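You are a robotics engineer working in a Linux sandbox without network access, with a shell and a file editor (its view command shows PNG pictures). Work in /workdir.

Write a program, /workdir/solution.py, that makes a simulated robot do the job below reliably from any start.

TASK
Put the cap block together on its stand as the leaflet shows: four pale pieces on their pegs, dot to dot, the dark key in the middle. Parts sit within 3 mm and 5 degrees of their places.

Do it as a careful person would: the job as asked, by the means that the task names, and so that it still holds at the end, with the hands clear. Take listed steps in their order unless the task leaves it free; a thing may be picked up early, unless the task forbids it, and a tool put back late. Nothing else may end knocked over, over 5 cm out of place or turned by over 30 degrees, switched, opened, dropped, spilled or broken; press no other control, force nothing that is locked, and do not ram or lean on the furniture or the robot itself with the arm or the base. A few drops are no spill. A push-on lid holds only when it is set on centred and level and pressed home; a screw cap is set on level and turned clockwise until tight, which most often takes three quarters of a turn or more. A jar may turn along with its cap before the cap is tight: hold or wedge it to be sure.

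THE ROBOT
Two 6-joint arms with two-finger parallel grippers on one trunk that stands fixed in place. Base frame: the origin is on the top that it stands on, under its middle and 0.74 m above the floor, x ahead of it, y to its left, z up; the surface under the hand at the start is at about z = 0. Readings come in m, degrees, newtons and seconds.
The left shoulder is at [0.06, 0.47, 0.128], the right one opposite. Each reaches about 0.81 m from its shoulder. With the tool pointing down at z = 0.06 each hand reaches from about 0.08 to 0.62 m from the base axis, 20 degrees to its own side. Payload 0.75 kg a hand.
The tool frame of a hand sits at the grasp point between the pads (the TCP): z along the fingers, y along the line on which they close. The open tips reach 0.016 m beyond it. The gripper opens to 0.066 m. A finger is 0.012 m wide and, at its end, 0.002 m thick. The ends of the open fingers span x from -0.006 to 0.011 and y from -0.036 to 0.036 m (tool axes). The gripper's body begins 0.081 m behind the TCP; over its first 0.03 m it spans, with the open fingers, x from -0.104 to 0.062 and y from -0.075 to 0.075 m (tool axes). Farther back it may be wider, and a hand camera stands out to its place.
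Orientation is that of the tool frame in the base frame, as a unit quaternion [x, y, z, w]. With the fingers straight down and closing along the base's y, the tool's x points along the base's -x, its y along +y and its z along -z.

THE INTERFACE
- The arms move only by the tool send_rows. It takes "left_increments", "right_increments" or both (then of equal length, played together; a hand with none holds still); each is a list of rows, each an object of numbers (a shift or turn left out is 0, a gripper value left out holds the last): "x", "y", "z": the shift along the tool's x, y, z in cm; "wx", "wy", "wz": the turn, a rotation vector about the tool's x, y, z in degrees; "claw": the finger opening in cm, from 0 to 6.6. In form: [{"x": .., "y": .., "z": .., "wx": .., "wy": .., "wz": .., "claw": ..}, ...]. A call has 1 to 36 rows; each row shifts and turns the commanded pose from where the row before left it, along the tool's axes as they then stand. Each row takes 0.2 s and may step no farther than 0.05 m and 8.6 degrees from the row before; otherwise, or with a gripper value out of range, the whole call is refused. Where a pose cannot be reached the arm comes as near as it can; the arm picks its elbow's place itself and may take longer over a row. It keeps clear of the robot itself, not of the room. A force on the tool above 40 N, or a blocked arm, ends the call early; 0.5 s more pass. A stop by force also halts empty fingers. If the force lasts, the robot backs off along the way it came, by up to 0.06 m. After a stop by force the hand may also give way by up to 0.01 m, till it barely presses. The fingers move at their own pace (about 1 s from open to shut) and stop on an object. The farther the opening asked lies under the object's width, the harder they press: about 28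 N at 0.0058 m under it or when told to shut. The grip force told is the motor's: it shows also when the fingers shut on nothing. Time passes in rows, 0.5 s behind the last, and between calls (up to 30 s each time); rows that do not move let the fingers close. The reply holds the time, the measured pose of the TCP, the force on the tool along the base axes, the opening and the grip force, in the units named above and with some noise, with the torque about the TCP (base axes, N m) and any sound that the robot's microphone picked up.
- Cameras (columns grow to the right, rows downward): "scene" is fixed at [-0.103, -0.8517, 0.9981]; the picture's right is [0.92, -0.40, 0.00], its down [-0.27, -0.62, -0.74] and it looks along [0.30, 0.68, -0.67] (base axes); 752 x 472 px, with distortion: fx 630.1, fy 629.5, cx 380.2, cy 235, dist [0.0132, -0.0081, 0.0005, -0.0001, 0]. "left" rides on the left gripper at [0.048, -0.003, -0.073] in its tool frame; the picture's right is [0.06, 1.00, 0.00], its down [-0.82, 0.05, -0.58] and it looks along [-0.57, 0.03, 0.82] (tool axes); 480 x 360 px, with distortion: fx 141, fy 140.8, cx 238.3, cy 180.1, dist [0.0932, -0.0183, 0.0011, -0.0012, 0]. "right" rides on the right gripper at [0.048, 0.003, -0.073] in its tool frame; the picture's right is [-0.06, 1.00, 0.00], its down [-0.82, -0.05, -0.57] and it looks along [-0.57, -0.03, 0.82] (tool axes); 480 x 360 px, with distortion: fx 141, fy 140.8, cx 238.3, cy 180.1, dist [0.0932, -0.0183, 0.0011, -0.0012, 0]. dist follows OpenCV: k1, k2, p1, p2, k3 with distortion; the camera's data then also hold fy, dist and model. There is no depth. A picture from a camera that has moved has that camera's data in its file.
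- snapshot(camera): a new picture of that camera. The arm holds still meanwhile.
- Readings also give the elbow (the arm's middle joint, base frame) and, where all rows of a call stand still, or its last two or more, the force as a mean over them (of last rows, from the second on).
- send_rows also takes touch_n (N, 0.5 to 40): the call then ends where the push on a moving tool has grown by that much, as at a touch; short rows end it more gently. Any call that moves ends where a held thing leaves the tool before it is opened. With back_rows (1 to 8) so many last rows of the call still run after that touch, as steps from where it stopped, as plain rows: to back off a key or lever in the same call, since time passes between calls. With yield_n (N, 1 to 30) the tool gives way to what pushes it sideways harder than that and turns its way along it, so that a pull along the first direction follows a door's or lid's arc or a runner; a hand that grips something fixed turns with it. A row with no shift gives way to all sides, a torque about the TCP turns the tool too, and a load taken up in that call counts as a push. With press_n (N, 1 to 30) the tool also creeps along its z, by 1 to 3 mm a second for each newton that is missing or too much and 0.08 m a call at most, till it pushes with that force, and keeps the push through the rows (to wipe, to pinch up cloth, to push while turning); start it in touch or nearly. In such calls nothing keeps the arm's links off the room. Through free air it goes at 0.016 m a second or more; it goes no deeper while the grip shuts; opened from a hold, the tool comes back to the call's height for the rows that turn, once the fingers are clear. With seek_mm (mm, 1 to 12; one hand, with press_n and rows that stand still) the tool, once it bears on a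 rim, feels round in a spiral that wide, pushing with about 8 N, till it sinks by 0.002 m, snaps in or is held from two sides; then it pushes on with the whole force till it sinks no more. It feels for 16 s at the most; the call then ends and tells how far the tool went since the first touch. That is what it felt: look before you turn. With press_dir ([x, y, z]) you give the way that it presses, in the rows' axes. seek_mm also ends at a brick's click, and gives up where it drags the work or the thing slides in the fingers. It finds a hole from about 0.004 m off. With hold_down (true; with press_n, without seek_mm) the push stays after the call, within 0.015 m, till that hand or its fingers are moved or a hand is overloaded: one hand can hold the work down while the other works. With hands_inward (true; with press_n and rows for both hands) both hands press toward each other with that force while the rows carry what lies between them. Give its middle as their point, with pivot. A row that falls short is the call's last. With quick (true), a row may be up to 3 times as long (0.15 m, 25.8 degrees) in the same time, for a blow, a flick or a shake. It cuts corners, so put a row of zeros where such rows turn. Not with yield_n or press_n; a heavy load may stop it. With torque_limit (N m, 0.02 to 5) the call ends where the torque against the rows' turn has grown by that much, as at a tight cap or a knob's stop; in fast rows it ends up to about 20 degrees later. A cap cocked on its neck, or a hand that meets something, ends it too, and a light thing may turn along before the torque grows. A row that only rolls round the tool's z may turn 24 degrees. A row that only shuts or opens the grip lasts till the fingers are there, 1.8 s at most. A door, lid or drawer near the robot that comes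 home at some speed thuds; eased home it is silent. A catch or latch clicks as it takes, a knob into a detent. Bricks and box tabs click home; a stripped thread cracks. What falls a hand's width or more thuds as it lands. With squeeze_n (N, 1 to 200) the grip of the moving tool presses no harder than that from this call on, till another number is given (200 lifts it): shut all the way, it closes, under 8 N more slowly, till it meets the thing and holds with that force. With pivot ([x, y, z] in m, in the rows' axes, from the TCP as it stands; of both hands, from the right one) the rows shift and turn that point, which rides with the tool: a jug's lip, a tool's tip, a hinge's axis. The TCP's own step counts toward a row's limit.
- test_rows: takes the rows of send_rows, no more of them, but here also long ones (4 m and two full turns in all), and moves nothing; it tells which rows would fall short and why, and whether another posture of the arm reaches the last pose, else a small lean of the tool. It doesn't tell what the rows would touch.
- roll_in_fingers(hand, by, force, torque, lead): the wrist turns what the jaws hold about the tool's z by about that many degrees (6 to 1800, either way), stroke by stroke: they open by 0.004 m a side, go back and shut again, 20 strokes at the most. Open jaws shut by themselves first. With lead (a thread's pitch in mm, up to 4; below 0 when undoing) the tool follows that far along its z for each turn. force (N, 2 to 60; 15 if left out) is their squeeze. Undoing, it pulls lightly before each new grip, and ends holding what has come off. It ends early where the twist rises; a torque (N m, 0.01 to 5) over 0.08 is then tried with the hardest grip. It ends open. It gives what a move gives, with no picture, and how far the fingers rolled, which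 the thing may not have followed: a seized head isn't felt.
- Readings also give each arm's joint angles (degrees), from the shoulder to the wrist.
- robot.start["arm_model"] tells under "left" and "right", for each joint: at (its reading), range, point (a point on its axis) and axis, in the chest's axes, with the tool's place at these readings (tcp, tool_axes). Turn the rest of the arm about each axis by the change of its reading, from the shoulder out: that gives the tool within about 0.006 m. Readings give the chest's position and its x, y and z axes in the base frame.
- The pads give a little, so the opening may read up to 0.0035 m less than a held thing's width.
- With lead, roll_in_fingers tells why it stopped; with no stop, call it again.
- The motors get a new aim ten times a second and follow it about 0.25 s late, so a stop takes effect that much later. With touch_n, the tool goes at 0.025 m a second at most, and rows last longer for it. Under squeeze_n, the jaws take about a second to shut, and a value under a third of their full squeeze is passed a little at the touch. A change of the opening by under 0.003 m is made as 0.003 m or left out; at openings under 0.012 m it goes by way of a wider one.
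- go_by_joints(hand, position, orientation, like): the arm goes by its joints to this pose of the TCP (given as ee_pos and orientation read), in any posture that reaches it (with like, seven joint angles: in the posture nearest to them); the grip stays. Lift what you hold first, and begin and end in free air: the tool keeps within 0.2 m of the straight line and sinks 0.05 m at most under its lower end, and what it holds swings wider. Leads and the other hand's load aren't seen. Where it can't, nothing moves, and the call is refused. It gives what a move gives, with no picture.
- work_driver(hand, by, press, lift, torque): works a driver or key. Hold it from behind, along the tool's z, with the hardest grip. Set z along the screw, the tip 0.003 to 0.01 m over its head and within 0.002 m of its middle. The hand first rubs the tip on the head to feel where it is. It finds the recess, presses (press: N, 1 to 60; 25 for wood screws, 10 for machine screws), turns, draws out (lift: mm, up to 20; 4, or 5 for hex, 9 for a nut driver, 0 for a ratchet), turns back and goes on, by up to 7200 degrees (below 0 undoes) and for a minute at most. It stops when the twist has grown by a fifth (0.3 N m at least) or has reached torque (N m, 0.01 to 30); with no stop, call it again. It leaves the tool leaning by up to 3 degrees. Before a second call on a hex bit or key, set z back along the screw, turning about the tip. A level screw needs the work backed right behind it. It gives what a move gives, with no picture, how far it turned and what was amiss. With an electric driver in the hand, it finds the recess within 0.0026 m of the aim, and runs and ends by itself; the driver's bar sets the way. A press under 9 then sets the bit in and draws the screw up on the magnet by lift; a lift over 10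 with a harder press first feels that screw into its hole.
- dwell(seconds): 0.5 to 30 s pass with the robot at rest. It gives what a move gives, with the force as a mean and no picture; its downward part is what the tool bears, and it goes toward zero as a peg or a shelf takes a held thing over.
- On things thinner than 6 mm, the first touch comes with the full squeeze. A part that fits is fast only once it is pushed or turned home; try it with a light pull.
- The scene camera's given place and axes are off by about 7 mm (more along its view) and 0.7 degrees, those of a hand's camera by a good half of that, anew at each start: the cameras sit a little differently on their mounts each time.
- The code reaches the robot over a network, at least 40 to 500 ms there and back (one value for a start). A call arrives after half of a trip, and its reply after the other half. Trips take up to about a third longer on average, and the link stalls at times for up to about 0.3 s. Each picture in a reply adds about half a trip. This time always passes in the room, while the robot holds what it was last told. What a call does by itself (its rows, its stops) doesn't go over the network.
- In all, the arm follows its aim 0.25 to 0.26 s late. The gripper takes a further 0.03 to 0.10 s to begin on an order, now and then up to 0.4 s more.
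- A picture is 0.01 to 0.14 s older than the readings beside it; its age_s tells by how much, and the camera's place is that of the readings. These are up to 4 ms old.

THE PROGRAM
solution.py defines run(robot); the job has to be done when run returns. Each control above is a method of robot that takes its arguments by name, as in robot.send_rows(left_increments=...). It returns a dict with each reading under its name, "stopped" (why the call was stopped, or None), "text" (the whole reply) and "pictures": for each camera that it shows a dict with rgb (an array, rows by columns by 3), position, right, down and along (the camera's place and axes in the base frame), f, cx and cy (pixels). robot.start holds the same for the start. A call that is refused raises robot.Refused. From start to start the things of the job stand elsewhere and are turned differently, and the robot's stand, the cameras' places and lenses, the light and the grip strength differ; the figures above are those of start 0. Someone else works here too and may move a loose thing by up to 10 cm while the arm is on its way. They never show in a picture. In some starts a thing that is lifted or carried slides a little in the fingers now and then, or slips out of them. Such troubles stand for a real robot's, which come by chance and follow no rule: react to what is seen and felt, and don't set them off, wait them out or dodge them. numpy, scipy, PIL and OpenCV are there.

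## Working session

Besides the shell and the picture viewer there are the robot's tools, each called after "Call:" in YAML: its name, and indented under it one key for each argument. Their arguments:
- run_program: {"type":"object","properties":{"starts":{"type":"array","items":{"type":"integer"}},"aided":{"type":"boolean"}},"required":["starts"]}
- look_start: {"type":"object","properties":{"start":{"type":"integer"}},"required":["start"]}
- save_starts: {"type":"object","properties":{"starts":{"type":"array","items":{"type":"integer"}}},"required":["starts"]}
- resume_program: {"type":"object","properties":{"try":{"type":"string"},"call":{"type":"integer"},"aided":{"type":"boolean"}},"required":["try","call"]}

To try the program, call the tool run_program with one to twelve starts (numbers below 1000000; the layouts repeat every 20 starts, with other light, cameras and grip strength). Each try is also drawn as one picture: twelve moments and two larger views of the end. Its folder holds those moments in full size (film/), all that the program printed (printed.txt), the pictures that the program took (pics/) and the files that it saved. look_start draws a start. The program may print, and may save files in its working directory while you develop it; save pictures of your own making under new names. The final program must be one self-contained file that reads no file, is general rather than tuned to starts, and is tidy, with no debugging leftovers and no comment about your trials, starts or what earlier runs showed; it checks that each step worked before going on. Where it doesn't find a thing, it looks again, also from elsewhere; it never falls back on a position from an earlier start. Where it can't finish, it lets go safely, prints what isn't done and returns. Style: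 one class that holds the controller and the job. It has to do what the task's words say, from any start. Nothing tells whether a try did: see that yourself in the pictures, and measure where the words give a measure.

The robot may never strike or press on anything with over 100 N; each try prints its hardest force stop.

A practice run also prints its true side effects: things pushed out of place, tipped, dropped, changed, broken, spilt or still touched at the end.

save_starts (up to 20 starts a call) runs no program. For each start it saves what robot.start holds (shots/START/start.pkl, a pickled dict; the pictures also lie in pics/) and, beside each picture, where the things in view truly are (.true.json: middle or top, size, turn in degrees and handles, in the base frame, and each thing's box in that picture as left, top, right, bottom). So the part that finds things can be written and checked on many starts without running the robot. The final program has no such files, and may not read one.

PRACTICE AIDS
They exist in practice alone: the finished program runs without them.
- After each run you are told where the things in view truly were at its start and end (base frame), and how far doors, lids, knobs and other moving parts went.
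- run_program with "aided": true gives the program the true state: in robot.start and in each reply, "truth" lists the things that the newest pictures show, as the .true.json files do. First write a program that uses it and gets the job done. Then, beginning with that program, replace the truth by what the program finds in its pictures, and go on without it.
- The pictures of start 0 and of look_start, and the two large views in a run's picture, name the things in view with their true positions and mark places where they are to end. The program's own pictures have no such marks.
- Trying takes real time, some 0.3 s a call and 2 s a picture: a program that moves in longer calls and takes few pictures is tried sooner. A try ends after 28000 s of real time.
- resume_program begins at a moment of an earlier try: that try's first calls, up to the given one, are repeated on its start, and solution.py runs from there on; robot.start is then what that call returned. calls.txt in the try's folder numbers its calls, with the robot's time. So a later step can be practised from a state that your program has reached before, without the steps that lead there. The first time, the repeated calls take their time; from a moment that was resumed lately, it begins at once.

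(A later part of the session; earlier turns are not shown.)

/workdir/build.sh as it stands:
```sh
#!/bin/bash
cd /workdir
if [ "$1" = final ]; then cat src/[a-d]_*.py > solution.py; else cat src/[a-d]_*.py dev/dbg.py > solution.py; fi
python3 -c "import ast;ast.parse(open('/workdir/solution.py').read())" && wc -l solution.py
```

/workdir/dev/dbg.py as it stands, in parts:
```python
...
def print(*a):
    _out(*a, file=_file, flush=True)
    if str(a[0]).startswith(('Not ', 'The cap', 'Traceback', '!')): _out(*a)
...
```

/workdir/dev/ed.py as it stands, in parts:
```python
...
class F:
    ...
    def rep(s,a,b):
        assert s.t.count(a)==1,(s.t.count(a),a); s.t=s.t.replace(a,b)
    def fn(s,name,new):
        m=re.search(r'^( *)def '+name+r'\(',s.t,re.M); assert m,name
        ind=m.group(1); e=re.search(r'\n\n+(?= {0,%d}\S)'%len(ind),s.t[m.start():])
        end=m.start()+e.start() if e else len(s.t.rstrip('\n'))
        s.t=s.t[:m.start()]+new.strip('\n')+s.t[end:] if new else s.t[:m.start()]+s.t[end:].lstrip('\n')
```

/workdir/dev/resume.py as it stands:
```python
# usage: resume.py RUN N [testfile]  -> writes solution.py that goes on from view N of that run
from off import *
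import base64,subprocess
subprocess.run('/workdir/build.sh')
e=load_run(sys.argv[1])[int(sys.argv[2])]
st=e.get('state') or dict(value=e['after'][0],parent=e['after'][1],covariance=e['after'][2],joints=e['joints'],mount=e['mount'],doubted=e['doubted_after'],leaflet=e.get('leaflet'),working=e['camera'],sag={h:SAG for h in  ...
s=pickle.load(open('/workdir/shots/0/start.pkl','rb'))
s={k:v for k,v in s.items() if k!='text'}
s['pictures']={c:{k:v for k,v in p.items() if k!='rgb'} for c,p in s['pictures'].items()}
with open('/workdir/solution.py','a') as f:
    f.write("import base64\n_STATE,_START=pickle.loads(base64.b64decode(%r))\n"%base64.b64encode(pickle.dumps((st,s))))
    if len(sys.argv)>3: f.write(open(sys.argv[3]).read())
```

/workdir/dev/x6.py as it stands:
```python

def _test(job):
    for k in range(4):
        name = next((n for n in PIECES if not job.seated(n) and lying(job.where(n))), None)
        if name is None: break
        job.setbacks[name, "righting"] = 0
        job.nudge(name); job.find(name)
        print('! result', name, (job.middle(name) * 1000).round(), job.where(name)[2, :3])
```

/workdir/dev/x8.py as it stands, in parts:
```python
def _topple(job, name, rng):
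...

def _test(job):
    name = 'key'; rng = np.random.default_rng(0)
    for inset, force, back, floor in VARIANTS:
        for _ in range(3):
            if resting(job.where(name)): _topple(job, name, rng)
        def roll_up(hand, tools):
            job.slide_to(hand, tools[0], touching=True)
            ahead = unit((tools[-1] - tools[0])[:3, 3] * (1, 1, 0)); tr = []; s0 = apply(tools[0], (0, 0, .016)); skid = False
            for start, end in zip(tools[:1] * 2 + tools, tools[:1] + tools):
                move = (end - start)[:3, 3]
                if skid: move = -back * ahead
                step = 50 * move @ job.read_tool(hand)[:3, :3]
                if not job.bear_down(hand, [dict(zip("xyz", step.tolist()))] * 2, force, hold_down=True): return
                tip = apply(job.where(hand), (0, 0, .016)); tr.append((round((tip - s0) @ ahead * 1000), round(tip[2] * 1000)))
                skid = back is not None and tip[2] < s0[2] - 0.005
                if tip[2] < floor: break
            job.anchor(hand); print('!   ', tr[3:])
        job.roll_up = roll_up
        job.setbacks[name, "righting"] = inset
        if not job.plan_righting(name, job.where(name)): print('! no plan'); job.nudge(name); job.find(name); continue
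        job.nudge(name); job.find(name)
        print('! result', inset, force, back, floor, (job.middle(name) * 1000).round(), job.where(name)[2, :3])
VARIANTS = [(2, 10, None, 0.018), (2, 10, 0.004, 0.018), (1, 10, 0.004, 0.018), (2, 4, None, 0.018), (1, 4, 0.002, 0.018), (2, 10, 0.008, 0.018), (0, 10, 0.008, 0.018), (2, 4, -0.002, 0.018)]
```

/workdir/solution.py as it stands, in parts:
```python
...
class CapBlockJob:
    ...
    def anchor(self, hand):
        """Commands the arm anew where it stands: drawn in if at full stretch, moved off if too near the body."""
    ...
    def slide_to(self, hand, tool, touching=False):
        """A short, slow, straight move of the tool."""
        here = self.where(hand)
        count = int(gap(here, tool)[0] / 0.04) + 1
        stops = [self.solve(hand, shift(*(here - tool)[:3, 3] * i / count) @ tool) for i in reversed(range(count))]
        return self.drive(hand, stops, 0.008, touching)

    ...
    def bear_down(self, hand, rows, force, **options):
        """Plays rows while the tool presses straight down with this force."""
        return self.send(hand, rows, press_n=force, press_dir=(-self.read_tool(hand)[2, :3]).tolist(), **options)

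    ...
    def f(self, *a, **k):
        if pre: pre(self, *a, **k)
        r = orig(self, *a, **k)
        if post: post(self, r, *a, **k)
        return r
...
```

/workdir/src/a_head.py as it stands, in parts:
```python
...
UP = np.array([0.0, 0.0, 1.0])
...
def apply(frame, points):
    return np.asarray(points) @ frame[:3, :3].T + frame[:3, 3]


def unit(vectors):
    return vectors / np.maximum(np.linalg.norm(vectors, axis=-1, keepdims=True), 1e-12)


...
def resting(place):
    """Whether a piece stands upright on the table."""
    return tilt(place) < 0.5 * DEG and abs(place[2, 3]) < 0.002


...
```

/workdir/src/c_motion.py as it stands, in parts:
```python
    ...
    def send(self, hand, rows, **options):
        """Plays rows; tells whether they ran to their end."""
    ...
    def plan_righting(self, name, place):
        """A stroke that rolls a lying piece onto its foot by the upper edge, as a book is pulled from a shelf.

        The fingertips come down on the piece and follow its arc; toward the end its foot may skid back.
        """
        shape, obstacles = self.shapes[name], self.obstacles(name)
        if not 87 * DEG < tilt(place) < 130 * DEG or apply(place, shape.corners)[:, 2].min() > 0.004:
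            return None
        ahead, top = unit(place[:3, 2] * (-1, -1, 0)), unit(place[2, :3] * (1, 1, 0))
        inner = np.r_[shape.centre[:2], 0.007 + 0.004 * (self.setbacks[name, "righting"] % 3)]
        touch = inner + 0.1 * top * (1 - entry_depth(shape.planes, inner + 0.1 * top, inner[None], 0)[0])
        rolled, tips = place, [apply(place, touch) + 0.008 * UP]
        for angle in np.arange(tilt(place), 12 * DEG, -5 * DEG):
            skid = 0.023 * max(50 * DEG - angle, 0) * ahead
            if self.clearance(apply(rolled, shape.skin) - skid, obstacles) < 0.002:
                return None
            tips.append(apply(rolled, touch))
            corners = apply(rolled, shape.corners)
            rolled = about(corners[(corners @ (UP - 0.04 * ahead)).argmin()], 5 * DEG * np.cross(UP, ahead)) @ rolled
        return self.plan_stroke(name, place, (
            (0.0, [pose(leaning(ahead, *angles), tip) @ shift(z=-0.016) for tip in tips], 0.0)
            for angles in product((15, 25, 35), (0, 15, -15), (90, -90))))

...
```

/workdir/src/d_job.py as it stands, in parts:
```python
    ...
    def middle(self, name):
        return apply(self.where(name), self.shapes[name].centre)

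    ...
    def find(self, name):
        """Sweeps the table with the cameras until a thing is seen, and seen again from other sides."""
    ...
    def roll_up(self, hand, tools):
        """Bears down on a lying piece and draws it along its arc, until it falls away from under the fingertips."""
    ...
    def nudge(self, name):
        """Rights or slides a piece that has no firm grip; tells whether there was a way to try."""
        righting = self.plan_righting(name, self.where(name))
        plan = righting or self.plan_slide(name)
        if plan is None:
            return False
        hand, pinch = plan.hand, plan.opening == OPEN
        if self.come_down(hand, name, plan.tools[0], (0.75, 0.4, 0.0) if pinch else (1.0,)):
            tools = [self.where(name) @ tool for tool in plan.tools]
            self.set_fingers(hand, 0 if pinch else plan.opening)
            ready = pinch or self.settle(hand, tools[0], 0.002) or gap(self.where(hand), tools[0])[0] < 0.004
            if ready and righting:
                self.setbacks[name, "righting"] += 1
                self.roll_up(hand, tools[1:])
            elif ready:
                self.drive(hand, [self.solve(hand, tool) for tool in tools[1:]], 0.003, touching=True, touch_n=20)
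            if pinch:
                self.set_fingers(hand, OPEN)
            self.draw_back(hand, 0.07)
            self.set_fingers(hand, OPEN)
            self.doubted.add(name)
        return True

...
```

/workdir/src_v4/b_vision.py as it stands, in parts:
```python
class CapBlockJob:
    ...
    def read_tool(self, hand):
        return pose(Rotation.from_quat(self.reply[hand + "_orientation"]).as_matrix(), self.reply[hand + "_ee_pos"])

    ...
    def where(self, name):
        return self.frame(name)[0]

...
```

```bash
cd /workdir/dev; export OMP_NUM_THREADS=1; python3 - <<'EOF'
s=open('x8.py').read()
s=s.replace("for inset, force, back, floor in VARIANTS:", "for inset, force, back, floor, when in VARIANTS:")
s=s.replace("""                skid = back is not None and tip[2] < s0[2] - 0.005
                if tip[2] < floor: break
""","""                if tip[2] < s0[2] - when: break
            step = 100 * (-(tip[2] - floor) * UP + back * ahead) @ job.read_tool(hand)[:3, :3]
            job.send(hand, [dict(zip("xyz", step.tolist())), {}, {}])
            tip = apply(job.where(hand), (0, 0, .016)); tr.append(('flick', round((tip - s0) @ ahead * 1000), round(tip[2] * 1000)))
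""")
s=s.replace("print('! result', inset,","print('! result', when, inset,")
s=s[:s.index('VARIANTS = ')]+"VARIANTS = [(1, 10, 0.0, 0.022, 0.002), (0, 10, 0.0, 0.022, 0.002), (1, 10, 0.01, 0.022, 0.002), (0, 10, 0.01, 0.022, 0.002), (1, 10, 0.0, 0.022, 0.005), (1, 10, 0.01, 0.022, 0.005), (2, 10, 0.005, 0.022, 0.002), (1, 10, 0.005, 0.022, 0.002)]\n"
open('x10.py','w').write(s)
EOF
python3 resume.py 044_start114 230 x10.py
```

```text
1673 solution.py
```

Call:
resume_program:
  try: "044_start114"
  call: 230
  aided: true

```text
start 114: the program ran to its end; ended at 1134 s after 272 calls; force stops 0; side effects: none; picture: runs/048_start114/film.png
truly, at the start (base frame, m): brow piece middle [0.239, 0.152, 0.044], turned -103.0 degrees; nape piece middle [0.191, -0.172, 0.043], turned -43.0 degrees; side piece middle [0.385, -0.096, 0.043], turned 120.0 degrees; side piece middle [0.34, 0.393, 0.043], turned 171.0 degrees; block key middle [0.415, 0.201, 0.044], turned 104.0 degrees
truly, at the end (base frame, m): brow piece middle [0.268, 0.203, 0.044], turned -88.0 degrees; nape piece middle [0.239, -0.209, 0.043], turned -13.0 degrees; side piece middle [0.419, -0.153, 0.043], turned 121.0 degrees; side piece middle [0.261, 0.405, 0.043], turned 171.0 degrees; block key middle [0.407, 0.237, 0.044], turned 107.0 degrees; cap block leaflet middle [0.668, 0.114, 0.133], turned -100.0 degrees
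!    [(6, 50), (12, 50), (17, 49), (22, 49), (27, 47), (32, 39), ('flick', 31, 19)]
! result 0.002 1 10 0.0 0.022 [410. 236.  44.] [-0.  0.  1.]
!    [(1, 49), (5, 49), (9, 49), (15, 48), (22, 47), (29, 43), ('flick', 31, 19)]
! result 0.002 0 10 0.0 0.022 [412. 229.  44.] [-0.  0.  1.]
!    [(0, 49), (5, 50), (10, 50), (16, 50), (22, 48), (29, 46), (34, 42), ('flick', 44, 20)]
! result 0.002 1 10 0.01 0.022 [423. 187.  24.] [-0.01 -1.   -0.01]
!    [(0, 49), (5, 49), (11, 49), (17, 48), (23, 46), ('flick', 33, 19)]
! result 0.002 0 10 0.01 0.022 [412. 230.  44.] [-0.  0.  1.]
! no plan
!    [(-1, 49), (4, 50), (9, 50), (14, 50), (20, 49), (27, 47), (34, 43), ('flick', 44, 18)]
! result 0.005 1 10 0.01 0.022 [406. 254.  44.] [ 0. -0.  1.]
!    [(-1, 49), (3, 49), (6, 50), (11, 50), (17, 50), (23, 49), (30, 48), (37, 44), ('flick', 42, 19)]
! result 0.002 2 10 0.005 0.022 [407. 249.  44.] [-0. -0.  1.]
!    [(0, 49), (5, 50), (11, 50), (17, 50), (23, 48), (31, 46), ('flick', 36, 20)]
! result 0.002 1 10 0.005 0.022 [410. 242.  44.] [-0. -0.  1.]
cpu 53
```

```bash
cd /workdir/src; PYTHONPATH=../dev python3 - <<'EOF'
from ed import F
with F('d_job.py') as f:
    f.fn('roll_up', '''    def roll_up(self, hand, tools):
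        """Bears down on a lying piece and draws it along its arc; as it gives, a brisk dip swings it upright."""
        def row(step):
            return dict(zip("xyz", (100 * step @ self.read_tool(hand)[:3, :3]).tolist()))

        self.slide_to(hand, tools[0], touching=True)
        heights = []
        for start, end in zip(tools[:1] * 2 + tools, tools[:1] + tools):
            if not self.bear_down(hand, [row((end - start)[:3, 3] / 2)] * 2, 10, hold_down=True):
                return
            heights.append(apply(self.where(hand), (0, 0, 0.016))[2])
            if heights[-1] < 0.93 * max(heights[-6:]):
                self.send(hand, [row(np.clip(0.022 - heights[-1], -0.028, 0) * UP), {}, {}])
                break
        self.anchor(hand)
''')
EOF
cd ..; ./build.sh; cat dev/topple.py >> solution.py
```

```text
1677 solution.py
```

Call:
run_program:
  starts: [114,115,118,103,105,107,110,116]
  aided: true

```text
start 114: the program ran to its end; ended at 898 s after 357 calls; force stops 0; side effects: none; picture: runs/049_start114/film.png
truly, at the start (base frame, m): brow piece middle [0.239, 0.152, 0.044], turned -103.0 degrees; nape piece middle [0.191, -0.172, 0.043], turned -43.0 degrees; side piece middle [0.385, -0.096, 0.043], turned 120.0 degrees; side piece middle [0.34, 0.393, 0.043], turned 171.0 degrees; block key middle [0.415, 0.201, 0.044], turned 104.0 degrees
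truly, at the end (base frame, m): brow piece middle [0.271, 0.231, 0.044], turned -62.0 degrees; nape piece middle [0.203, -0.203, 0.043], turned -21.0 degrees; side piece middle [0.418, -0.153, 0.043], turned 121.0 degrees; side piece middle [0.26, 0.406, 0.043], turned 172.0 degrees; block key middle [0.419, 0.158, 0.044], turned 45.0 degrees
! TOPPLED nape [ 0 -1  0] [ 242. -206.   43.] [-0.  0.  1.]
! TOPPLED brow [0 1 0] [266. 187.  43.] [-0.  0.  1.]
! TOPPLED black side [ 0 -1  0] [261. 405.  43.] [-0. -0.  1.]
! TOPPLED green side [0 1 0] [ 421. -151.   43.] [0. 0. 1.]
! TOPPLED brow [0 1 0] [256. 261.  25.] [-0.03 -1.   -0.  ]
!     right True [273. 232.  43.] [-0.  0.  1.]
! TOPPLED key [ 0 -1  0] [397. 284.  24.] [ 0.   -1.    0.01]
!     right True [404. 249.  44.] [0. 0. 1.]
! TOPPLED key [ 0 -1  0] [391. 301.  24.] [ 0.   -1.    0.01]
!     right True [400. 260.  44.] [0.   0.07 1.  ]
!     grip True [421. 160.  44.] [ 0. -0.  1.]
! TOPPLED nape [0 1 0] [ 180. -190.   25.] [-0.01 -1.   -0.  ]
!     right True [ 206. -200.   43.] [-0.  0.  1.]
cpu 129

start 115: the program ran to its end; ended at 791 s after 338 calls; force stops 0; side effects: none; picture: runs/049_start115/film.png
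truly, at the start (base frame, m): brow piece middle [0.274, 0.037, 0.044], turned -51.0 degrees; nape piece middle [0.201, -0.363, 0.043], turned -36.0 degrees; side piece middle [0.264, -0.227, 0.043], turned 106.0 degrees; side piece middle [0.503, 0.314, 0.043], turned -119.0 degrees; block key middle [0.45, 0.094, 0.044], turned -25.0 degrees; cap block leaflet middle [0.671, -0.084, 0.133], turned -95.0 degrees
truly, at the end (base frame, m): brow piece middle [0.198, 0.149, 0.044], turned -31.0 degrees; nape piece middle [0.196, -0.366, 0.043], turned -38.0 degrees; side piece middle [0.264, -0.227, 0.043], turned 106.0 degrees; side piece middle [0.467, 0.246, 0.043], turned -118.0 degrees; block key middle [0.365, 0.133, 0.044], turned -22.0 degrees; cap block leaflet middle [0.671, -0.084, 0.133], turned -95.0 degrees
! TOPPLED brow [0 1 0] [231. 103.  43.] [ 0. -0.  1.]
! TOPPLED nape [ 0 -1  0] [ 247. -391.   25.] [-0.  1. -0.]
!     right True [ 220. -372.   43.] [-0. -0.  1.]
! TOPPLED brow [0 1 0] [177. 172.  25.] [ 0.01 -1.    0.02]
!     right True [201. 156.  43.] [0. 0. 1.]
! TOPPLED black side [ 0 -1  0] [470. 253.  43.] [-0.  0.  1.]
! TOPPLED key [0 1 0] [381. 135.  24.] [ 0.01 -1.   -0.  ]
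!     slide True [362. 144.  23.] [ 0.01 -1.   -0.  ]
!     right True [394. 128.  44.] [0. 0. 1.]
! TOPPLED nape [0 1 0] [ 170. -339.   25.] [-0. -1.  0.]
!     right True [ 198. -358.   43.] [-0. -0.  1.]
! TOPPLED key [0 1 0] [341. 151.  24.] [ 0.02 -1.   -0.01]
!     right True [369. 140.  44.] [0. 0. 1.]
cpu 110

start 118: the program ran to its end; ended at 499 s after 231 calls; force stops 0; side effects: none; picture: runs/049_start118/film.png
truly, at the start (base frame, m): brow piece middle [0.112, 0.155, 0.044], turned -95.0 degrees; nape piece middle [0.29, -0.322, 0.043], turned -22.0 degrees; side piece middle [0.285, -0.222, 0.043], turned 82.0 degrees; side piece middle [0.337, 0.29, 0.043], turned -79.0 degrees; block key middle [0.402, 0.071, 0.044], turned 39.0 degrees; cap block leaflet middle [0.569, -0.021, 0.133], turned -93.0 degrees
truly, at the end (base frame, m): brow piece middle [0.136, 0.181, 0.044], turned -71.0 degrees; nape piece middle [0.386, -0.345, 0.043], turned -20.0 degrees; side piece middle [0.285, -0.222, 0.043], turned 82.0 degrees; side piece middle [0.332, 0.312, 0.043], turned -79.0 degrees; block key middle [0.402, 0.071, 0.044], turned 39.0 degrees; cap block leaflet middle [0.569, -0.021, 0.133], turned -93.0 degrees
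! TOPPLED brow [0 1 0] [108. 245.  25.] [-0. -1.  0.]
!     right True [119. 207.  43.] [-0.  0.  1.]
! TOPPLED nape [ 0 -1  0] [ 355. -306.   31.] [ 1.   -0.   -0.01]
!     grip True [ 351. -307.   43.] [ 0. -0.  1.]
! TOPPLED nape [ 0 -1  0] [ 415. -349.   25.] [-0.04  1.   -0.01]
!     right True [ 383. -336.   43.] [-0.  0.  1.]
! TOPPLED brow [ 0 -1  0] [140. 151.  24.] [-0.01  1.   -0.01]
!     right True [127. 187.  43.] [-0.  0.  1.]
! TOPPLED black side [0 1 0] [314. 357.  27.] [ 0. -1.  0.]
!     right True [320. 321.  43.] [ 0. -0.  1.]
cpu 68

start 103: the program ran to its end; ended at 657 s after 287 calls; force stops 1, the hardest at 45 N; side effects: none; picture: runs/049_start103/film.png
truly, at the start (base frame, m): brow piece middle [0.275, 0.205, 0.044], turned -105.0 degrees; nape piece middle [0.319, -0.18, 0.043], turned -20.0 degrees; side piece middle [0.458, -0.086, 0.043], turned -7.0 degrees; side piece middle [0.413, 0.277, 0.043], turned 176.0 degrees; block key middle [0.426, 0.114, 0.044], turned -99.0 degrees; cap block leaflet middle [0.672, 0.122, 0.133], turned -93.0 degrees
truly, at the end (base frame, m): brow piece middle [0.32, 0.295, 0.044], turned -69.0 degrees; nape piece middle [0.29, -0.18, 0.043], turned -42.0 degrees; side piece middle [0.458, -0.086, 0.043], turned -7.0 degrees; side piece middle [0.433, 0.25, 0.043], turned 178.0 degrees; block key middle [0.426, 0.114, 0.044], turned -99.0 degrees; cap block leaflet middle [0.672, 0.122, 0.133], turned -93.0 degrees
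! TOPPLED nape [ 0 -1  0] [ 361. -201.   24.] [-0.01  1.    0.01]
!     right True [ 334. -190.   43.] [-0.  0.  1.]
! TOPPLED brow [0 1 0] [295. 282.  25.] [-0.02 -1.   -0.  ]
!     right True [295. 249.  43.] [-0. -0.  1.]
! TOPPLED brow [0 1 0] [313. 294.  43.] [-0.  0.  1.]
! TOPPLED nape [0 1 0] [ 261. -162.   25.] [-0.01 -1.   -0.01]
!     right True [ 284. -179.   43.] [-0.  0.  1.]
! TOPPLED black side [0 1 0] [474. 273.  27.] [ 0.   -1.    0.01]
!     slide True [477. 251.  27.] [-0. -1.  0.]
!     right True [467. 250.  27.] [-0. -1.  0.]
!     right True [427. 250.  43.] [ 0. -0.  1.]
cpu 121

start 105: the program ran to its end; ended at 832 s after 365 calls; force stops 0; side effects: none; picture: runs/049_start105/film.png
truly, at the start (base frame, m): brow piece middle [0.228, 0.098, 0.044], turned -102.0 degrees; nape piece middle [0.29, -0.284, 0.043], turned -14.0 degrees; side piece middle [0.128, -0.163, 0.043], turned -130.0 degrees; side piece middle [0.431, -0.013, 0.043], turned -154.0 degrees; block key middle [0.367, 0.176, 0.044], turned 16.0 degrees; cap block leaflet middle [0.626, -0.204, 0.133], turned -90.0 degrees
truly, at the end (base frame, m): brow piece middle [0.256, 0.154, 0.044], turned -119.0 degrees; nape piece middle [0.411, -0.284, 0.043], turned 48.0 degrees; side piece middle [0.117, -0.179, 0.043], turned -121.0 degrees; side piece middle [0.431, -0.013, 0.043], turned -154.0 degrees; block key middle [0.389, 0.177, 0.044], turned -9.0 degrees; cap block leaflet middle [0.626, -0.204, 0.133], turned -90.0 degrees
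! TOPPLED nape [ 0 -1  0] [ 352. -295.   43.] [-0.  0.  1.]
! TOPPLED brow [0 1 0] [238. 155.  25.] [-0.01 -1.   -0.  ]
!     right True [235. 126.  43.] [-0. -0.  1.]
! TOPPLED key [ 0 -1  0] [412. 188.  25.] [ 0.01 -1.    0.01]
!     right True [371. 177.  44.] [-0.  0.  1.]
! TOPPLED green side [ 0 -1  0] [  84. -209.   26.] [-0.    1.    0.01]
!     right True [ 112. -180.   43.] [-0. -0.  1.]
! TOPPLED key [ 0 -1  0] [427. 179.  23.] [ 0.02 -1.    0.05]
!     right True [384. 176.  44.] [0. 0. 1.]
! TOPPLED brow [0 1 0] [257. 182.  24.] [-0. -1. -0.]
!     right True [251. 152.  43.] [-0. -0.  1.]
! TOPPLED nape [ 0 -1  0] [ 430. -259.   24.] [ 0.02  1.   -0.  ]
!     right True [ 429. -260.   24.] [0.02 1.   0.  ]
!     right True [ 405. -286.   43.] [0. 0. 1.]
cpu 153

start 107: the program ran to its end; ended at 943 s after 456 calls; force stops 1, the hardest at 47 N; side effects: none; picture: runs/049_start107/film.png
truly, at the start (base frame, m): brow piece middle [0.207, 0.168, 0.044], turned -51.0 degrees; nape piece middle [0.264, -0.293, 0.043], turned -21.0 degrees; side piece middle [0.298, -0.095, 0.043], turned -59.0 degrees; side piece middle [0.313, 0.333, 0.043], turned -7.0 degrees; block key middle [0.421, 0.175, 0.044], turned 129.0 degrees; cap block leaflet middle [0.579, -0.008, 0.133], turned -88.0 degrees
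truly, at the end (base frame, m): brow piece middle [0.213, 0.243, 0.044], turned -41.0 degrees; nape piece middle [0.206, -0.274, 0.043], turned -22.0 degrees; side piece middle [0.335, -0.15, 0.043], turned -70.0 degrees; side piece middle [0.392, 0.321, 0.043], turned -8.0 degrees; block key middle [0.397, 0.205, 0.044], turned 129.0 degrees
! TOPPLED key [ 0 -1  0] [377. 230.  24.] [-0.   -1.    0.02]
!     right True [398. 201.  44.] [ 0. -0.  1.]
! TOPPLED nape [0 1 0] [ 202. -273.   25.] [-0.01 -1.    0.02]
!     right True [ 227. -283.   43.] [-0.  0.  1.]
! TOPPLED brow [0 1 0] [172. 214.  25.] [-0. -1.  0.]
!     right True [189. 190.  43.] [-0.  0.  1.]
! TOPPLED black side [ 0 -1  0] [394. 318.  43.] [0. 0. 1.]
! TOPPLED brow [ 0 -1  0] [263. 194.  24.] [-0.    1.   -0.01]
!     right True [258. 201.  24.] [-0.    1.   -0.01]
!     right True [252. 210.  24.] [-0.    1.   -0.01]
!     right True [244. 217.  25.] [-0.05  1.   -0.  ]
!     right True [215. 239.  43.] [ 0. -0.  1.]
! TOPPLED green side [ 0 -1  0] [ 327. -150.   26.] [0.01 1.   0.  ]
!     slide True [ 345. -165.   25.] [0.01 1.   0.01]
!     slide True [ 353. -185.   26.] [0.01 1.   0.01]
!     right True [ 333. -153.   43.] [0. 0. 1.]
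! TOPPLED nape [0 1 0] [ 174. -263.   25.] [-0.01 -1.    0.  ]
!     right True [ 204. -276.   43.] [-0. -0.  1.]
cpu 190

start 110: the program ran to its end; ended at 720 s after 338 calls; force stops 0; side effects: none; picture: runs/049_start110/film.png
truly, at the start (base frame, m): brow piece middle [0.294, 0.256, 0.044], turned -85.0 degrees; nape piece middle [0.23, -0.296, 0.043], turned 8.0 degrees; side piece middle [0.238, -0.101, 0.043], turned 89.0 degrees; side piece middle [0.452, 0.313, 0.043], turned -112.0 degrees; block key middle [0.411, 0.082, 0.044], turned 83.0 degrees; cap block leaflet middle [0.627, -0.035, 0.133], turned -88.0 degrees
truly, at the end (base frame, m): brow piece middle [0.295, 0.334, 0.044], turned -72.0 degrees; nape piece middle [0.161, -0.314, 0.043], turned 2.0 degrees; side piece middle [0.241, -0.181, 0.043], turned 93.0 degrees; side piece middle [0.423, 0.241, 0.043], turned -112.0 degrees; block key middle [0.44, 0.104, 0.044], turned 80.0 degrees; cap block leaflet middle [0.627, -0.035, 0.133], turned -88.0 degrees
! TOPPLED nape [0 1 0] [ 158. -307.   25.] [-0.   -1.    0.02]
!     right True [ 193. -304.   43.] [-0.  0.  1.]
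! TOPPLED brow [0 1 0] [288. 348.  25.] [-0.01 -1.    0.  ]
!     right True [302. 315.  43.] [-0.  0.  1.]
! TOPPLED black side [ 0 -1  0] [421. 244.  43.] [-0.  0.  1.]
! TOPPLED green side [0 1 0] [ 238. -176.   43.] [ 0. -0.  1.]
! TOPPLED brow [0 1 0] [284. 372.  25.] [-0. -1.  0.]
!     right True [294. 338.  43.] [-0. -0.  1.]
! TOPPLED key [ 0 -1  0] [420. 152.  24.] [ 0.   -1.    0.01]
!     slide True [445. 151.  24.] [ 0. -1.  0.]
!     right True [440. 122.  44.] [-0. -0.  1.]
! TOPPLED nape [0 1 0] [ 130. -311.   25.] [-0.   -1.    0.02]
!     right True [ 157. -309.   43.] [-0.  0.  1.]
! TOPPLED key [0 1 0] [429.  70.  24.] [-0.01 -1.   -0.03]
!     right True [438. 108.  44.] [ 0. -0.  1.]
cpu 104

start 116: the program ran to its end; ended at 688 s after 290 calls; force stops 0; side effects: none; picture: runs/049_start116/film.png
truly, at the start (base frame, m): brow piece middle [0.312, 0.13, 0.044], turned -76.0 degrees; nape piece middle [0.217, -0.328, 0.043], turned -32.0 degrees; side piece middle [0.336, -0.352, 0.043], turned -174.0 degrees; side piece middle [0.169, 0.307, 0.043], turned 49.0 degrees; block key middle [0.408, -0.05, 0.044], turned -144.0 degrees; cap block leaflet middle [0.575, -0.108, 0.133], turned -95.0 degrees
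truly, at the end (base frame, m): brow piece middle [0.303, 0.188, 0.044], turned -81.0 degrees; nape piece middle [0.256, -0.356, 0.043], turned -35.0 degrees; side piece middle [0.414, -0.344, 0.043], turned -174.0 degrees; side piece middle [0.17, 0.306, 0.043], turned 49.0 degrees; block key middle [0.408, -0.05, 0.044], turned -144.0 degrees
! TOPPLED black side [0 1 0] [165. 306.  43.] [ 0. -0.  1.]
! TOPPLED brow [0 1 0] [297. 187.  24.] [-0.   -1.    0.01]
!     right True [301. 158.  43.] [-0. -0.  1.]
! TOPPLED brow [0 1 0] [292. 217.  25.] [-0.   -1.   -0.01]
!     right True [299. 188.  43.] [-0. -0.  1.]
! TOPPLED green side [0 1 0] [ 410. -346.   43.] [ 0. -0.  1.]
! TOPPLED nape [ 0 -1  0] [ 261. -362.   25.] [ 0.  1. -0.]
!     right True [ 233. -343.   43.] [-0.  0.  1.]
! TOPPLED nape [ 0 -1  0] [ 281. -377.   25.] [0. 1. 0.]
!     right True [ 253. -357.   43.] [-0.  0.  1.]
cpu 117
```

```bash
cd /workdir; for r in 103 107; do echo == $r; grep -B14 -A6 "passed its limit" runs/049_start$r/dbg.txt | cut -c1-165; done; grep -A75 "TOPPLED brow \[ 0 -1  0\]" runs/049_start107/dbg.txt | grep -E "roll tip|drive . T|NUDGE|STOP" | cut -c1-150
```

```text
== 103
  keyev 147.7 -9
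 #237 see left {'st': '19/20', 'br': '68/71', 'gr': '24/24', 'bl': '125/128', 'ke': '70/75'} ['bl', 'br', 'gr', 'ke', 'st']  
  #238 fingers left 0.0 0.0 26.2
  #239 t582 drive l   at [436.82 244.17  76.87] miss [-0.06 -0.61  0.65] [ 0.11 -0.17  0.3 ] F[ 0. -0.  1.]  
  #240 t584 drive l T at [437.93 245.61  67.96] miss [ 1.02  0.8  -0.27] [-0.09 -0.17 -0.23] F[ 0. -1.  4.]  
    roll tip [443. 250.  53.] [-2. -0. 10.]
    roll tip [443. 249.  53.] [-2. -0. 12.]
    roll tip [443. 249.  53.] [ 5. -4. 10.]
    roll tip [440. 249.  54.] [ 6. -3. 11.]
    roll tip [435. 249.  54.] [ 4. -3. 12.]
    roll tip [430. 249.  53.] [ 3. -3. 13.]
    roll tip [424. 249.  53.] [ 2. -1. 12.]
    roll tip [418. 249.  51.] [-0. -2. 13.]
    roll tip [412. 248.  49.] [-2. -2. 11.]
  STOP stopped in row 3 (left hand): the force on the tool passed its limit at 45 N (the readings are from after the 
  #253 t599 drive l   at [393.63 224.85 128.54] miss [ 0.75 -0.35 -1.39] [ 0.31 -0.21 -0.34] F[ 1. -0. -3.]  
  #254 fingers left 0.066 0.0661 0.1
FIND black side
  route 9 top 0.247 cpu 0.1
  #255 t605 drive l   at [504.75 236.68 246.28] miss [ 1.19 -0.02 -0.72] [-0.25  0.17 -0.19] F[-7.  4. -3.]  
  refit green side True 13 17
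== 107
  keyev 136.9 -141
 #283 see left {'st': '29/32', 'br': '101/101', 'bl': '3/3', 'ke': '29/37'} ['br', 'ke', 'st']  
  #284 fingers left 0.0 0.0 25.9
  #285 t618 drive l   at [221.81 238.19  71.87] miss [-0.44  0.34 -0.68] [ 0.1  -0.02 -0.25] F[ 1. -0.  3.]  
  #286 t619 drive l T at [221.74 238.    64.41] miss [-0.49  0.2  -0.14] [ 0.01 -0.13 -0.  ] F[-0.  0.  3.]  
    roll tip [226. 234.  49.] [-2.  3. 14.]
    roll tip [226. 234.  49.] [-1.  0. 11.]
    roll tip [225. 234.  49.] [ 3. -4.  8.]
    roll tip [223. 236.  49.] [ 1. -3. 11.]
    roll tip [221. 239.  50.] [ 2. -2. 13.]
    roll tip [218. 241.  49.] [ 2. -1. 13.]
    roll tip [214. 245.  49.] [ 1. -0. 13.]
    roll tip [210. 249.  47.] [-0.  0. 12.]
    roll tip [206. 252.  46.] [-1.  2. 12.]
  STOP stopped in row 2 (left hand): the force on the tool passed its limit at 47 N (the readings are from after the 
  #299 t632 drive l   at [190.09 266.15 131.9 ] miss [-1.46 -0.95  2.7 ] [-0.49 -0.64  0.25] F[ 0. -1. -2.]  
  #300 fingers left 0.066 0.0658 0.0
FIND brow
  route 9 top 0.247 cpu 0.1
  #301 t639 drive l   at [272.22 185.23 241.76] miss [ 2.75 -0.58 -5.24] [ 0.28  0.61 -0.23] F[-2.  3. -2.]  
 #302 see left {'st': '65/66', 'gr': '23/23', 'bl': '110/111', 'ke': '9/14'} ['bl', 'gr', 'st'] ('DOUBT', {'brow'}) 
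NUDGE brow [262.57 194.11  24.26] [-0.    1.   -0.01]
  #212 t471 drive l T at [238.5  221.13  65.88] miss [-0.   -0.36  1.32] [0.09 0.13 0.21] F[ 1. -0.  2.]  
    roll tip [243. 215.  49.] [-2.  4. 17.]
    roll tip [243. 215.  49.] [-0.  1. 12.]
    roll tip [242. 216.  49.] [ 3. -4.  9.]
    roll tip [241. 218.  49.] [ 3. -5. 12.]
    roll tip [238. 221.  50.] [ 2. -4. 14.]
    roll tip [235. 224.  50.] [ 2. -1. 12.]
    roll tip [232. 228.  50.] [ 2. -3. 13.]
    roll tip [228. 232.  50.] [ 2. -2. 12.]
    roll tip [225. 236.  49.] [-0.  1. 13.]
    roll tip [221. 240.  47.] [-2.  1. 13.]
    roll tip [216. 246.  42.] [ 0. -1.  2.]
NUDGE brow [258.3  201.02  24.26] [-0.    1.   -0.01]
  #248 t542 drive l T at [237.03 223.36  64.38] miss [ 0.79 -1.42 -0.08] [-0.02 -0.2   0.4 ] F[-1.  2.  6.]  
    roll tip [240. 219.  49.] [-3.  4. 12.]
    roll tip [240. 219.  49.] [-2.  3. 12.]
    roll tip [240. 220.  49.] [ 3. -4.  6.]
    roll tip [238. 222.  49.] [ 3. -4.  9.]
    roll tip [236. 224.  49.] [ 4. -4. 10.]
```

```bash
cd /workdir/dev; export OMP_NUM_THREADS=1; grep -B4 -E "^NUDGE (brow|black side)" ../runs/049_start107/dbg.txt ../runs/049_start103/dbg.txt | grep -E "see|NUDGE" | cut -c1-110 | awk '/NUDGE/{print prev; print} {prev=$0}'; cd ../src;  PYTHONPATH=../dev python3 - <<'EOF'
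from ed import F
with F('d_job.py') as f:
    f.rep('''        heights = []
''', '''        heights, ahead = [], unit((tools[-1] - tools[0])[:3, 3] * (1, 1, 0))
''')
    f.rep('''            if heights[-1] < 0.93 * max(heights[-6:]):
                self.send(hand, [row(np.clip(0.022 - heights[-1], -0.028, 0) * UP), {}, {}])
''', '''            if heights[-1] < 0.91 * max(heights[-6:]):
                self.send(hand, [row(np.clip(heights[-1] - 0.022, 0, 0.026) * (0.3 * ahead - UP)), {}, {}])
''')
EOF
cd ../dev; python3 - <<'EOF'
s=open('x8.py').read()
s=s[:s.index('def _test')]+'''def _test(job):
    name = NAME; rng = np.random.default_rng(0)
    for k in range(9):
        for _ in range(3):
            if resting(job.where(name)): _topple(job, name, rng)
        if resting(job.where(name)): break
        kind = 'right' if job.plan_righting(name, job.where(name)) else 'slide'
        n = job.setbacks[name, "righting"] % 3
        job.nudge(name); job.find(name)
        print('! result', kind, n, (job.middle(name) * 1000).round(), job.where(name)[2, :3])
'''
for n in ('brow','key','black side','nape'): open('x11_%s.py'%n.split()[0],'w').write(s+'NAME = %r\n'%n)
EOF
```

```text
../runs/049_start107/dbg.txt- #122 see right {'st': '42/49', 'br': '0/1', 'na': '76/79', 'gr': '73/75', 'bl': 
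../runs/049_start107/dbg.txt:NUDGE brow [208.02 165.79  43.41] [ 0. -0.  1.]
../runs/049_start107/dbg.txt- #144 see left {'st': '42/44', 'br': '95/103', 'gr': '12/13', 'bl': '4/4'} ['br',
../runs/049_start107/dbg.txt:NUDGE brow [172.32 214.12  24.56] [-0. -1.  0.]
../runs/049_start107/dbg.txt- #170 see left {'st': '55/62', 'br': '97/97', 'gr': '10/13', 'bl': '4/5', 'ke': '
../runs/049_start107/dbg.txt:NUDGE black side [315.65 328.97  43.1 ] [-0.  0.  1.]
../runs/049_start107/dbg.txt- #184 see left {'st': '53/54', 'br': '29/30', 'gr': '27/28', 'bl': '101/104', 'ke
../runs/049_start107/dbg.txt:NUDGE brow [217.9  245.85  43.39] [ 0. -0.  1.]
../runs/049_start107/dbg.txt- #206 see left {'st': '51/63', 'br': '94/94', 'na': '9/9', 'gr': '2/2', 'bl': '14
../runs/049_start107/dbg.txt:NUDGE brow [262.57 194.11  24.26] [-0.    1.   -0.01]
../runs/049_start107/dbg.txt- #241 see left {'st': '43/54', 'br': '94/94', 'na': '8/8', 'bl': '17/18', 'ke': '
../runs/049_start107/dbg.txt:NUDGE brow [258.3  201.02  24.26] [-0.    1.   -0.01]
../runs/049_start107/dbg.txt- #280 see left {'st': '38/49', 'br': '94/94', 'na': '4/5', 'bl': '22/22', 'ke': '
../runs/049_start107/dbg.txt:NUDGE brow [251.81 210.04  24.33] [-0.    1.   -0.01]
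../runs/049_start107/dbg.txt- #308 see left {'st': '38/45', 'br': '95/95', 'bl': '23/23', 'ke': '32/36'} ['bl'
../runs/049_start107/dbg.txt:NUDGE brow [243.52 217.16  24.56] [-0.05  1.   -0.  ]
../runs/049_start103/dbg.txt- #85 see right {'st': '59/61', 'na': '83/84', 'gr': '58/59', 'bl': '22/27', 'ke':
../runs/049_start103/dbg.txt:NUDGE brow [269.09 202.95  43.42] [-0. -0.  1.]
../runs/049_start103/dbg.txt- #102 see left {'st': '40/48', 'br': '86/86', 'na': '25/26', 'bl': '86/102'} ['bl
../runs/049_start103/dbg.txt:NUDGE brow [294.97 281.63  24.76] [-0.02 -1.   -0.  ]
../runs/049_start103/dbg.txt- #130 see left {'st': '37/46', 'br': '71/71', 'na': '22/23', 'bl': '59/67', 'ke':
../runs/049_start103/dbg.txt:NUDGE brow [294.94 248.83  43.39] [-0. -0.  1.]
../runs/049_start103/dbg.txt- #202 see right {'st': '70/78', 'br': '37/41', 'na': '89/90', 'gr': '20/20', 'bl'
../runs/049_start103/dbg.txt:NUDGE black side [408.   276.26  42.79] [-0. -0.  1.]
../runs/049_start103/dbg.txt- #218 see left {'st': '48/51', 'br': '67/68', 'na': '4/5', 'gr': '49/50', 'bl': '
../runs/049_start103/dbg.txt:NUDGE black side [473.93 273.19  27.07] [ 0.   -1.    0.01]
../runs/049_start103/dbg.txt- #234 see left {'st': '56/60', 'br': '56/57', 'na': '10/13', 'gr': '52/55', 'bl':
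../runs/049_start103/dbg.txt:NUDGE black side [477.1  250.67  26.86] [-0. -1.  0.]
../runs/049_start103/dbg.txt- #260 see left {'st': '63/66', 'br': '61/62', 'na': '14/16', 'gr': '49/53', 'bl':
../runs/049_start103/dbg.txt:NUDGE black side [466.75 250.12  26.91] [-0. -1.  0.]
```

```bash
cd /workdir/dev; export OMP_NUM_THREADS=1; python3 resume.py 049_start107 206 x11_brow.py
```

```text
1677 solution.py
```

Call:
resume_program:
  try: "049_start107"
  call: 206
  aided: true

```text
start 107: the program ran to its end; ended at 1342 s after 431 calls; force stops 0; side effects: none; picture: runs/050_start107/film.png
truly, at the start (base frame, m): brow piece middle [0.207, 0.168, 0.044], turned -51.0 degrees; nape piece middle [0.264, -0.293, 0.043], turned -21.0 degrees; side piece middle [0.298, -0.095, 0.043], turned -59.0 degrees; side piece middle [0.313, 0.333, 0.043], turned -7.0 degrees; block key middle [0.421, 0.175, 0.044], turned 129.0 degrees; cap block leaflet middle [0.579, -0.008, 0.133], turned -88.0 degrees
truly, at the end (base frame, m): brow piece middle [0.284, 0.226, 0.044], turned -60.0 degrees; nape piece middle [0.229, -0.282, 0.043], turned -23.0 degrees; side piece middle [0.298, -0.095, 0.043], turned -59.0 degrees; side piece middle [0.392, 0.321, 0.043], turned -8.0 degrees; block key middle [0.397, 0.205, 0.044], turned 129.0 degrees; cap block leaflet middle [0.579, -0.008, 0.133], turned -88.0 degrees
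! result right 1 [232. 231.  43.] [-0.  0.  1.]
! result right 2 [267. 190.  24.] [-0.    1.   -0.01]
! result right 0 [236. 225.  43.] [-0.  0.  1.]
! result right 1 [270. 241.  43.] [-0.  0.  1.]
! result right 2 [303. 189.  24.] [-0.01  1.   -0.01]
! result right 0 [279. 230.  43.] [-0.  0.  1.]
! result right 1 [290. 215.  43.] [0. 0. 1.]
! result right 2 [278. 234.  43.] [-0.  0.  1.]
! result right 0 [285. 222.  43.] [-0.  0.  1.]
cpu 217
```

```bash
cd /workdir/dev; export OMP_NUM_THREADS=1; python3 resume.py 049_start103 234 x11_black.py
```

```text
1677 solution.py
```

Call:
resume_program:
  try: "049_start103"
  call: 234
  aided: true

```text
start 103: the program ran to its end; ended at 768 s after 111 calls; force stops 1, the hardest at 40 N; side effects: none; picture: runs/051_start103/film.png
truly, at the start (base frame, m): brow piece middle [0.275, 0.205, 0.044], turned -105.0 degrees; nape piece middle [0.319, -0.18, 0.043], turned -20.0 degrees; side piece middle [0.458, -0.086, 0.043], turned -7.0 degrees; side piece middle [0.413, 0.277, 0.043], turned 176.0 degrees; block key middle [0.426, 0.114, 0.044], turned -99.0 degrees; cap block leaflet middle [0.672, 0.122, 0.133], turned -93.0 degrees
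truly, at the end (base frame, m): brow piece middle [0.32, 0.295, 0.044], turned -69.0 degrees; nape piece middle [0.29, -0.18, 0.043], turned -42.0 degrees; side piece middle [0.458, -0.086, 0.043], turned -7.0 degrees; side piece middle [0.466, 0.251, 0.043], turned 176.0 degrees; block key middle [0.426, 0.114, 0.044], turned -99.0 degrees; cap block leaflet middle [0.672, 0.122, 0.133], turned -93.0 degrees
! result right 0 [430. 251.  43.] [ 0. -0.  1.]
! result right 1 [440. 252.  43.] [-0. -0.  1.]
! result right 2 [460. 252.  43.] [ 0. -0.  1.]
cpu 19
```

```bash
cd /workdir/dev; export OMP_NUM_THREADS=1; python3 resume.py 044_start114 230 x11_key.py
```

```text
1677 solution.py
```

Call:
resume_program:
  try: "044_start114"
  call: 230
  aided: true

```text
start 114: the program ran to its end; ended at 1171 s after 265 calls; force stops 0; side effects: none; picture: runs/052_start114/film.png
truly, at the start (base frame, m): brow piece middle [0.239, 0.152, 0.044], turned -103.0 degrees; nape piece middle [0.191, -0.172, 0.043], turned -43.0 degrees; side piece middle [0.385, -0.096, 0.043], turned 120.0 degrees; side piece middle [0.34, 0.393, 0.043], turned 171.0 degrees; block key middle [0.415, 0.201, 0.044], turned 104.0 degrees
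truly, at the end (base frame, m): brow piece middle [0.268, 0.203, 0.044], turned -88.0 degrees; nape piece middle [0.239, -0.209, 0.043], turned -13.0 degrees; side piece middle [0.419, -0.153, 0.043], turned 121.0 degrees; side piece middle [0.261, 0.405, 0.043], turned 171.0 degrees; block key middle [0.355, 0.285, 0.044], turned 113.0 degrees; cap block leaflet middle [0.668, 0.114, 0.133], turned -100.0 degrees
! result right 0 [410. 233.  44.] [-0.  0.  1.]
! result slide 1 [395. 207.  24.] [-0.01 -1.    0.  ]
! result right 1 [390. 215.  24.] [-0.   -1.   -0.01]
! result right 2 [385. 224.  24.] [-0.01 -1.   -0.01]
! result right 0 [362. 266.  44.] [ 0. -0.  1.]
! result right 1 [381. 228.  24.] [-0.02 -1.   -0.01]
! result right 2 [360. 270.  44.] [ 0. -0.  1.]
! result slide 0 [379. 240.  24.] [-0.01 -1.    0.03]
! result right 0 [357. 286.  44.] [-0. -0.  1.]
cpu 63
```

```bash
cd /workdir/dev; export OMP_NUM_THREADS=1; python3 resume.py 032_start104 184 x6.py
```

```text
1677 solution.py
```

Call:
resume_program:
  try: "032_start104"
  call: 184
  aided: true

```text
start 104: the program ran to its end; ended at 541 s after 43 calls; force stops 0; side effects: none; picture: runs/053_start104/film.png
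truly, at the start (base frame, m): brow piece middle [0.297, 0.176, 0.044], turned -94.0 degrees; nape piece middle [0.314, -0.259, 0.043], turned -25.0 degrees; side piece middle [0.202, -0.12, 0.043], turned 69.0 degrees; side piece middle [0.393, 0.345, 0.043], turned 56.0 degrees; block key middle [0.453, 0.228, 0.044], turned -88.0 degrees; cap block leaflet middle [0.515, -0.077, 0.133], turned -94.0 degrees
truly, at the end (base frame, m): brow piece middle [0.227, 0.02, 0.094], turned -90.0 degrees; nape piece middle [0.343, 0.02, 0.093], turned -90.0 degrees; side piece middle [0.235, 0.203, 0.043], turned -127.0 degrees; side piece middle [0.393, 0.345, 0.043], turned 56.0 degrees; block key middle [0.453, 0.228, 0.044], turned -88.0 degrees
! result green side [252. 242.  20.] [-0.05 -0.9  -0.43]
! result green side [230. 204.  43.] [-0.  0.  1.]
cpu 8
```

```bash
cd /workdir/src;  PYTHONPATH=../dev python3 - <<'EOF'
from ed import F
with F('d_job.py') as f:
    f.rep('''                self.setbacks[name, "righting"] += 1
''', '')
with F('c_motion.py') as f:
    f.rep('''0.007 + 0.004 * (self.setbacks[name, "righting"] % 3)]''', '0.007]')
EOF
awk 'length>120' *.py; diff -r ../src_v4 . ; cd ..; ./sab.sh
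```

```text
diff -r ../src_v4/a_head.py ./a_head.py
9a10
> from contextlib import suppress
40a42
> FOLDED = 155 * DEG  # With the elbow bent farther, a low hand meets the arm's own base.
diff -r ../src_v4/c_motion.py ./c_motion.py
26c26
<         """Commands the arm anew where it stands, drawn in a little if it is at full stretch."""
---
>         """Commands the arm anew where it stands: drawn in if at full stretch, moved off if too near the body."""
29,30c29,35
<         nearby = (arm_joints(hand, shift(*step * inward) @ tool) for step in np.arange(0, 0.02, 0.002))
<         self.command_joints(hand, next(filter(reachable, nearby), self.joints[hand]))
---
>         drawn_in = (arm_joints(hand, shift(*step * inward) @ tool) for step in np.arange(0, 0.02, 0.002))
>         moved_off = [arm_joints(hand, shift(*step * (UP - inward)) @ tool) for step in (0.02, 0.04, 0.06)]
>         for joints in [next(filter(reachable, drawn_in), self.joints[hand])] + moved_off:
>             with suppress(self.robot.Refused):
>                 self.command_joints(hand, joints)
>                 return
>         self.command[hand] = tool
89,90c94
<         if self.send(hand, rows, press_n=force, press_dir=(-self.read_tool(hand)[2, :3]).tolist(), **options):
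<             self.anchor(hand)
---
>         return self.send(hand, rows, press_n=force, press_dir=(-self.read_tool(hand)[2, :3]).tolist(), **options)
219c223
<         if not reachable(joints) or np.abs(np.diff(joints, axis=0)).max() > 60 * DEG:
---
>         if not reachable(joints) or joints[:, 2].max() > FOLDED or np.abs(np.diff(joints, axis=0)).max() > 60 * DEG:
301c305
<         The fingertips come down on the piece, go ahead and sink. On the key's sloping faces they would slip.
---
>         The fingertips come down on the piece and follow its arc; toward the end its foot may skid back.
306c310
<         ahead, top, rolled = unit(place[:3, 2] * (-1, -1, 0)), unit(place[2, :3] * (1, 1, 0)), place
---
>         ahead, top = unit(place[:3, 2] * (-1, -1, 0)), unit(place[2, :3] * (1, 1, 0))
308,310c312,316
<         touch = apply(place, inner + 0.1 * top * (1 - entry_depth(shape.planes, inner + 0.1 * top, inner[None], 0)[0]))
<         for _ in range(int(tilt(place) / (5 * DEG)) - 2):
<             if self.clearance(apply(rolled, shape.skin), obstacles) < 0.002:
---
>         touch = inner + 0.1 * top * (1 - entry_depth(shape.planes, inner + 0.1 * top, inner[None], 0)[0])
>         rolled, tips = place, [apply(place, touch) + 0.008 * UP]
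>         for angle in np.arange(tilt(place), 12 * DEG, -5 * DEG):
>             skid = 0.023 * max(50 * DEG - angle, 0) * ahead
>             if self.clearance(apply(rolled, shape.skin) - skid, obstacles) < 0.002:
311a318
>             tips.append(apply(rolled, touch))
314,317d320
<             if tilt(rolled) < 50 * DEG:
<                 rolled = shift(*-0.002 * ahead) @ rolled
<         end = touch + (0.8 * touch[2] + 0.06 * (tilt(place) - np.pi / 2)) * ahead
<         tips = touch + 0.008 * UP, touch + 0.001 * UP, end, np.r_[end[:2], 0.012]
diff -r ../src_v4/d_job.py ./d_job.py
175c175,176
<         self.bear_down(hand, [{}] * 3, 8, seek_mm=4)
---
>         if self.bear_down(hand, [{}] * 3, 8, seek_mm=4):
>             self.anchor(hand)
253,257c254,268
<     def roll_up(self, hand, start, end):
<         """Bears down on a lying piece, draws it ahead, and follows it down as it rolls onto its foot."""
<         self.slide_to(hand, start, touching=True)
<         step = 100 * (end - start)[:3, 3] @ self.read_tool(hand)[:3, :3] / 22
<         self.bear_down(hand, [{}] * 4 + [dict(zip("xyz", step.tolist()))] * 22 + [{}] * 10, 10)
---
>     def roll_up(self, hand, tools):
>         """Bears down on a lying piece and draws it along its arc; as it gives, a brisk dip swings it upright."""
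>         def row(step):
>             return dict(zip("xyz", (100 * step @ self.read_tool(hand)[:3, :3]).tolist()))
> 
>         self.slide_to(hand, tools[0], touching=True)
>         heights, ahead = [], unit((tools[-1] - tools[0])[:3, 3] * (1, 1, 0))
>         for start, end in zip(tools[:1] * 2 + tools, tools[:1] + tools):
>             if not self.bear_down(hand, [row((end - start)[:3, 3] / 2)] * 2, 10, hold_down=True):
>                 return
>             heights.append(apply(self.where(hand), (0, 0, 0.016))[2])
>             if heights[-1] < 0.91 * max(heights[-6:]):
>                 self.send(hand, [row(np.clip(heights[-1] - 0.022, 0, 0.026) * (0.3 * ahead - UP)), {}, {}])
>                 break
>         self.anchor(hand)
271c282
<                 self.roll_up(hand, *tools[1:3])
---
>                 self.roll_up(hand, tools[1:])
1676 solution.py
```

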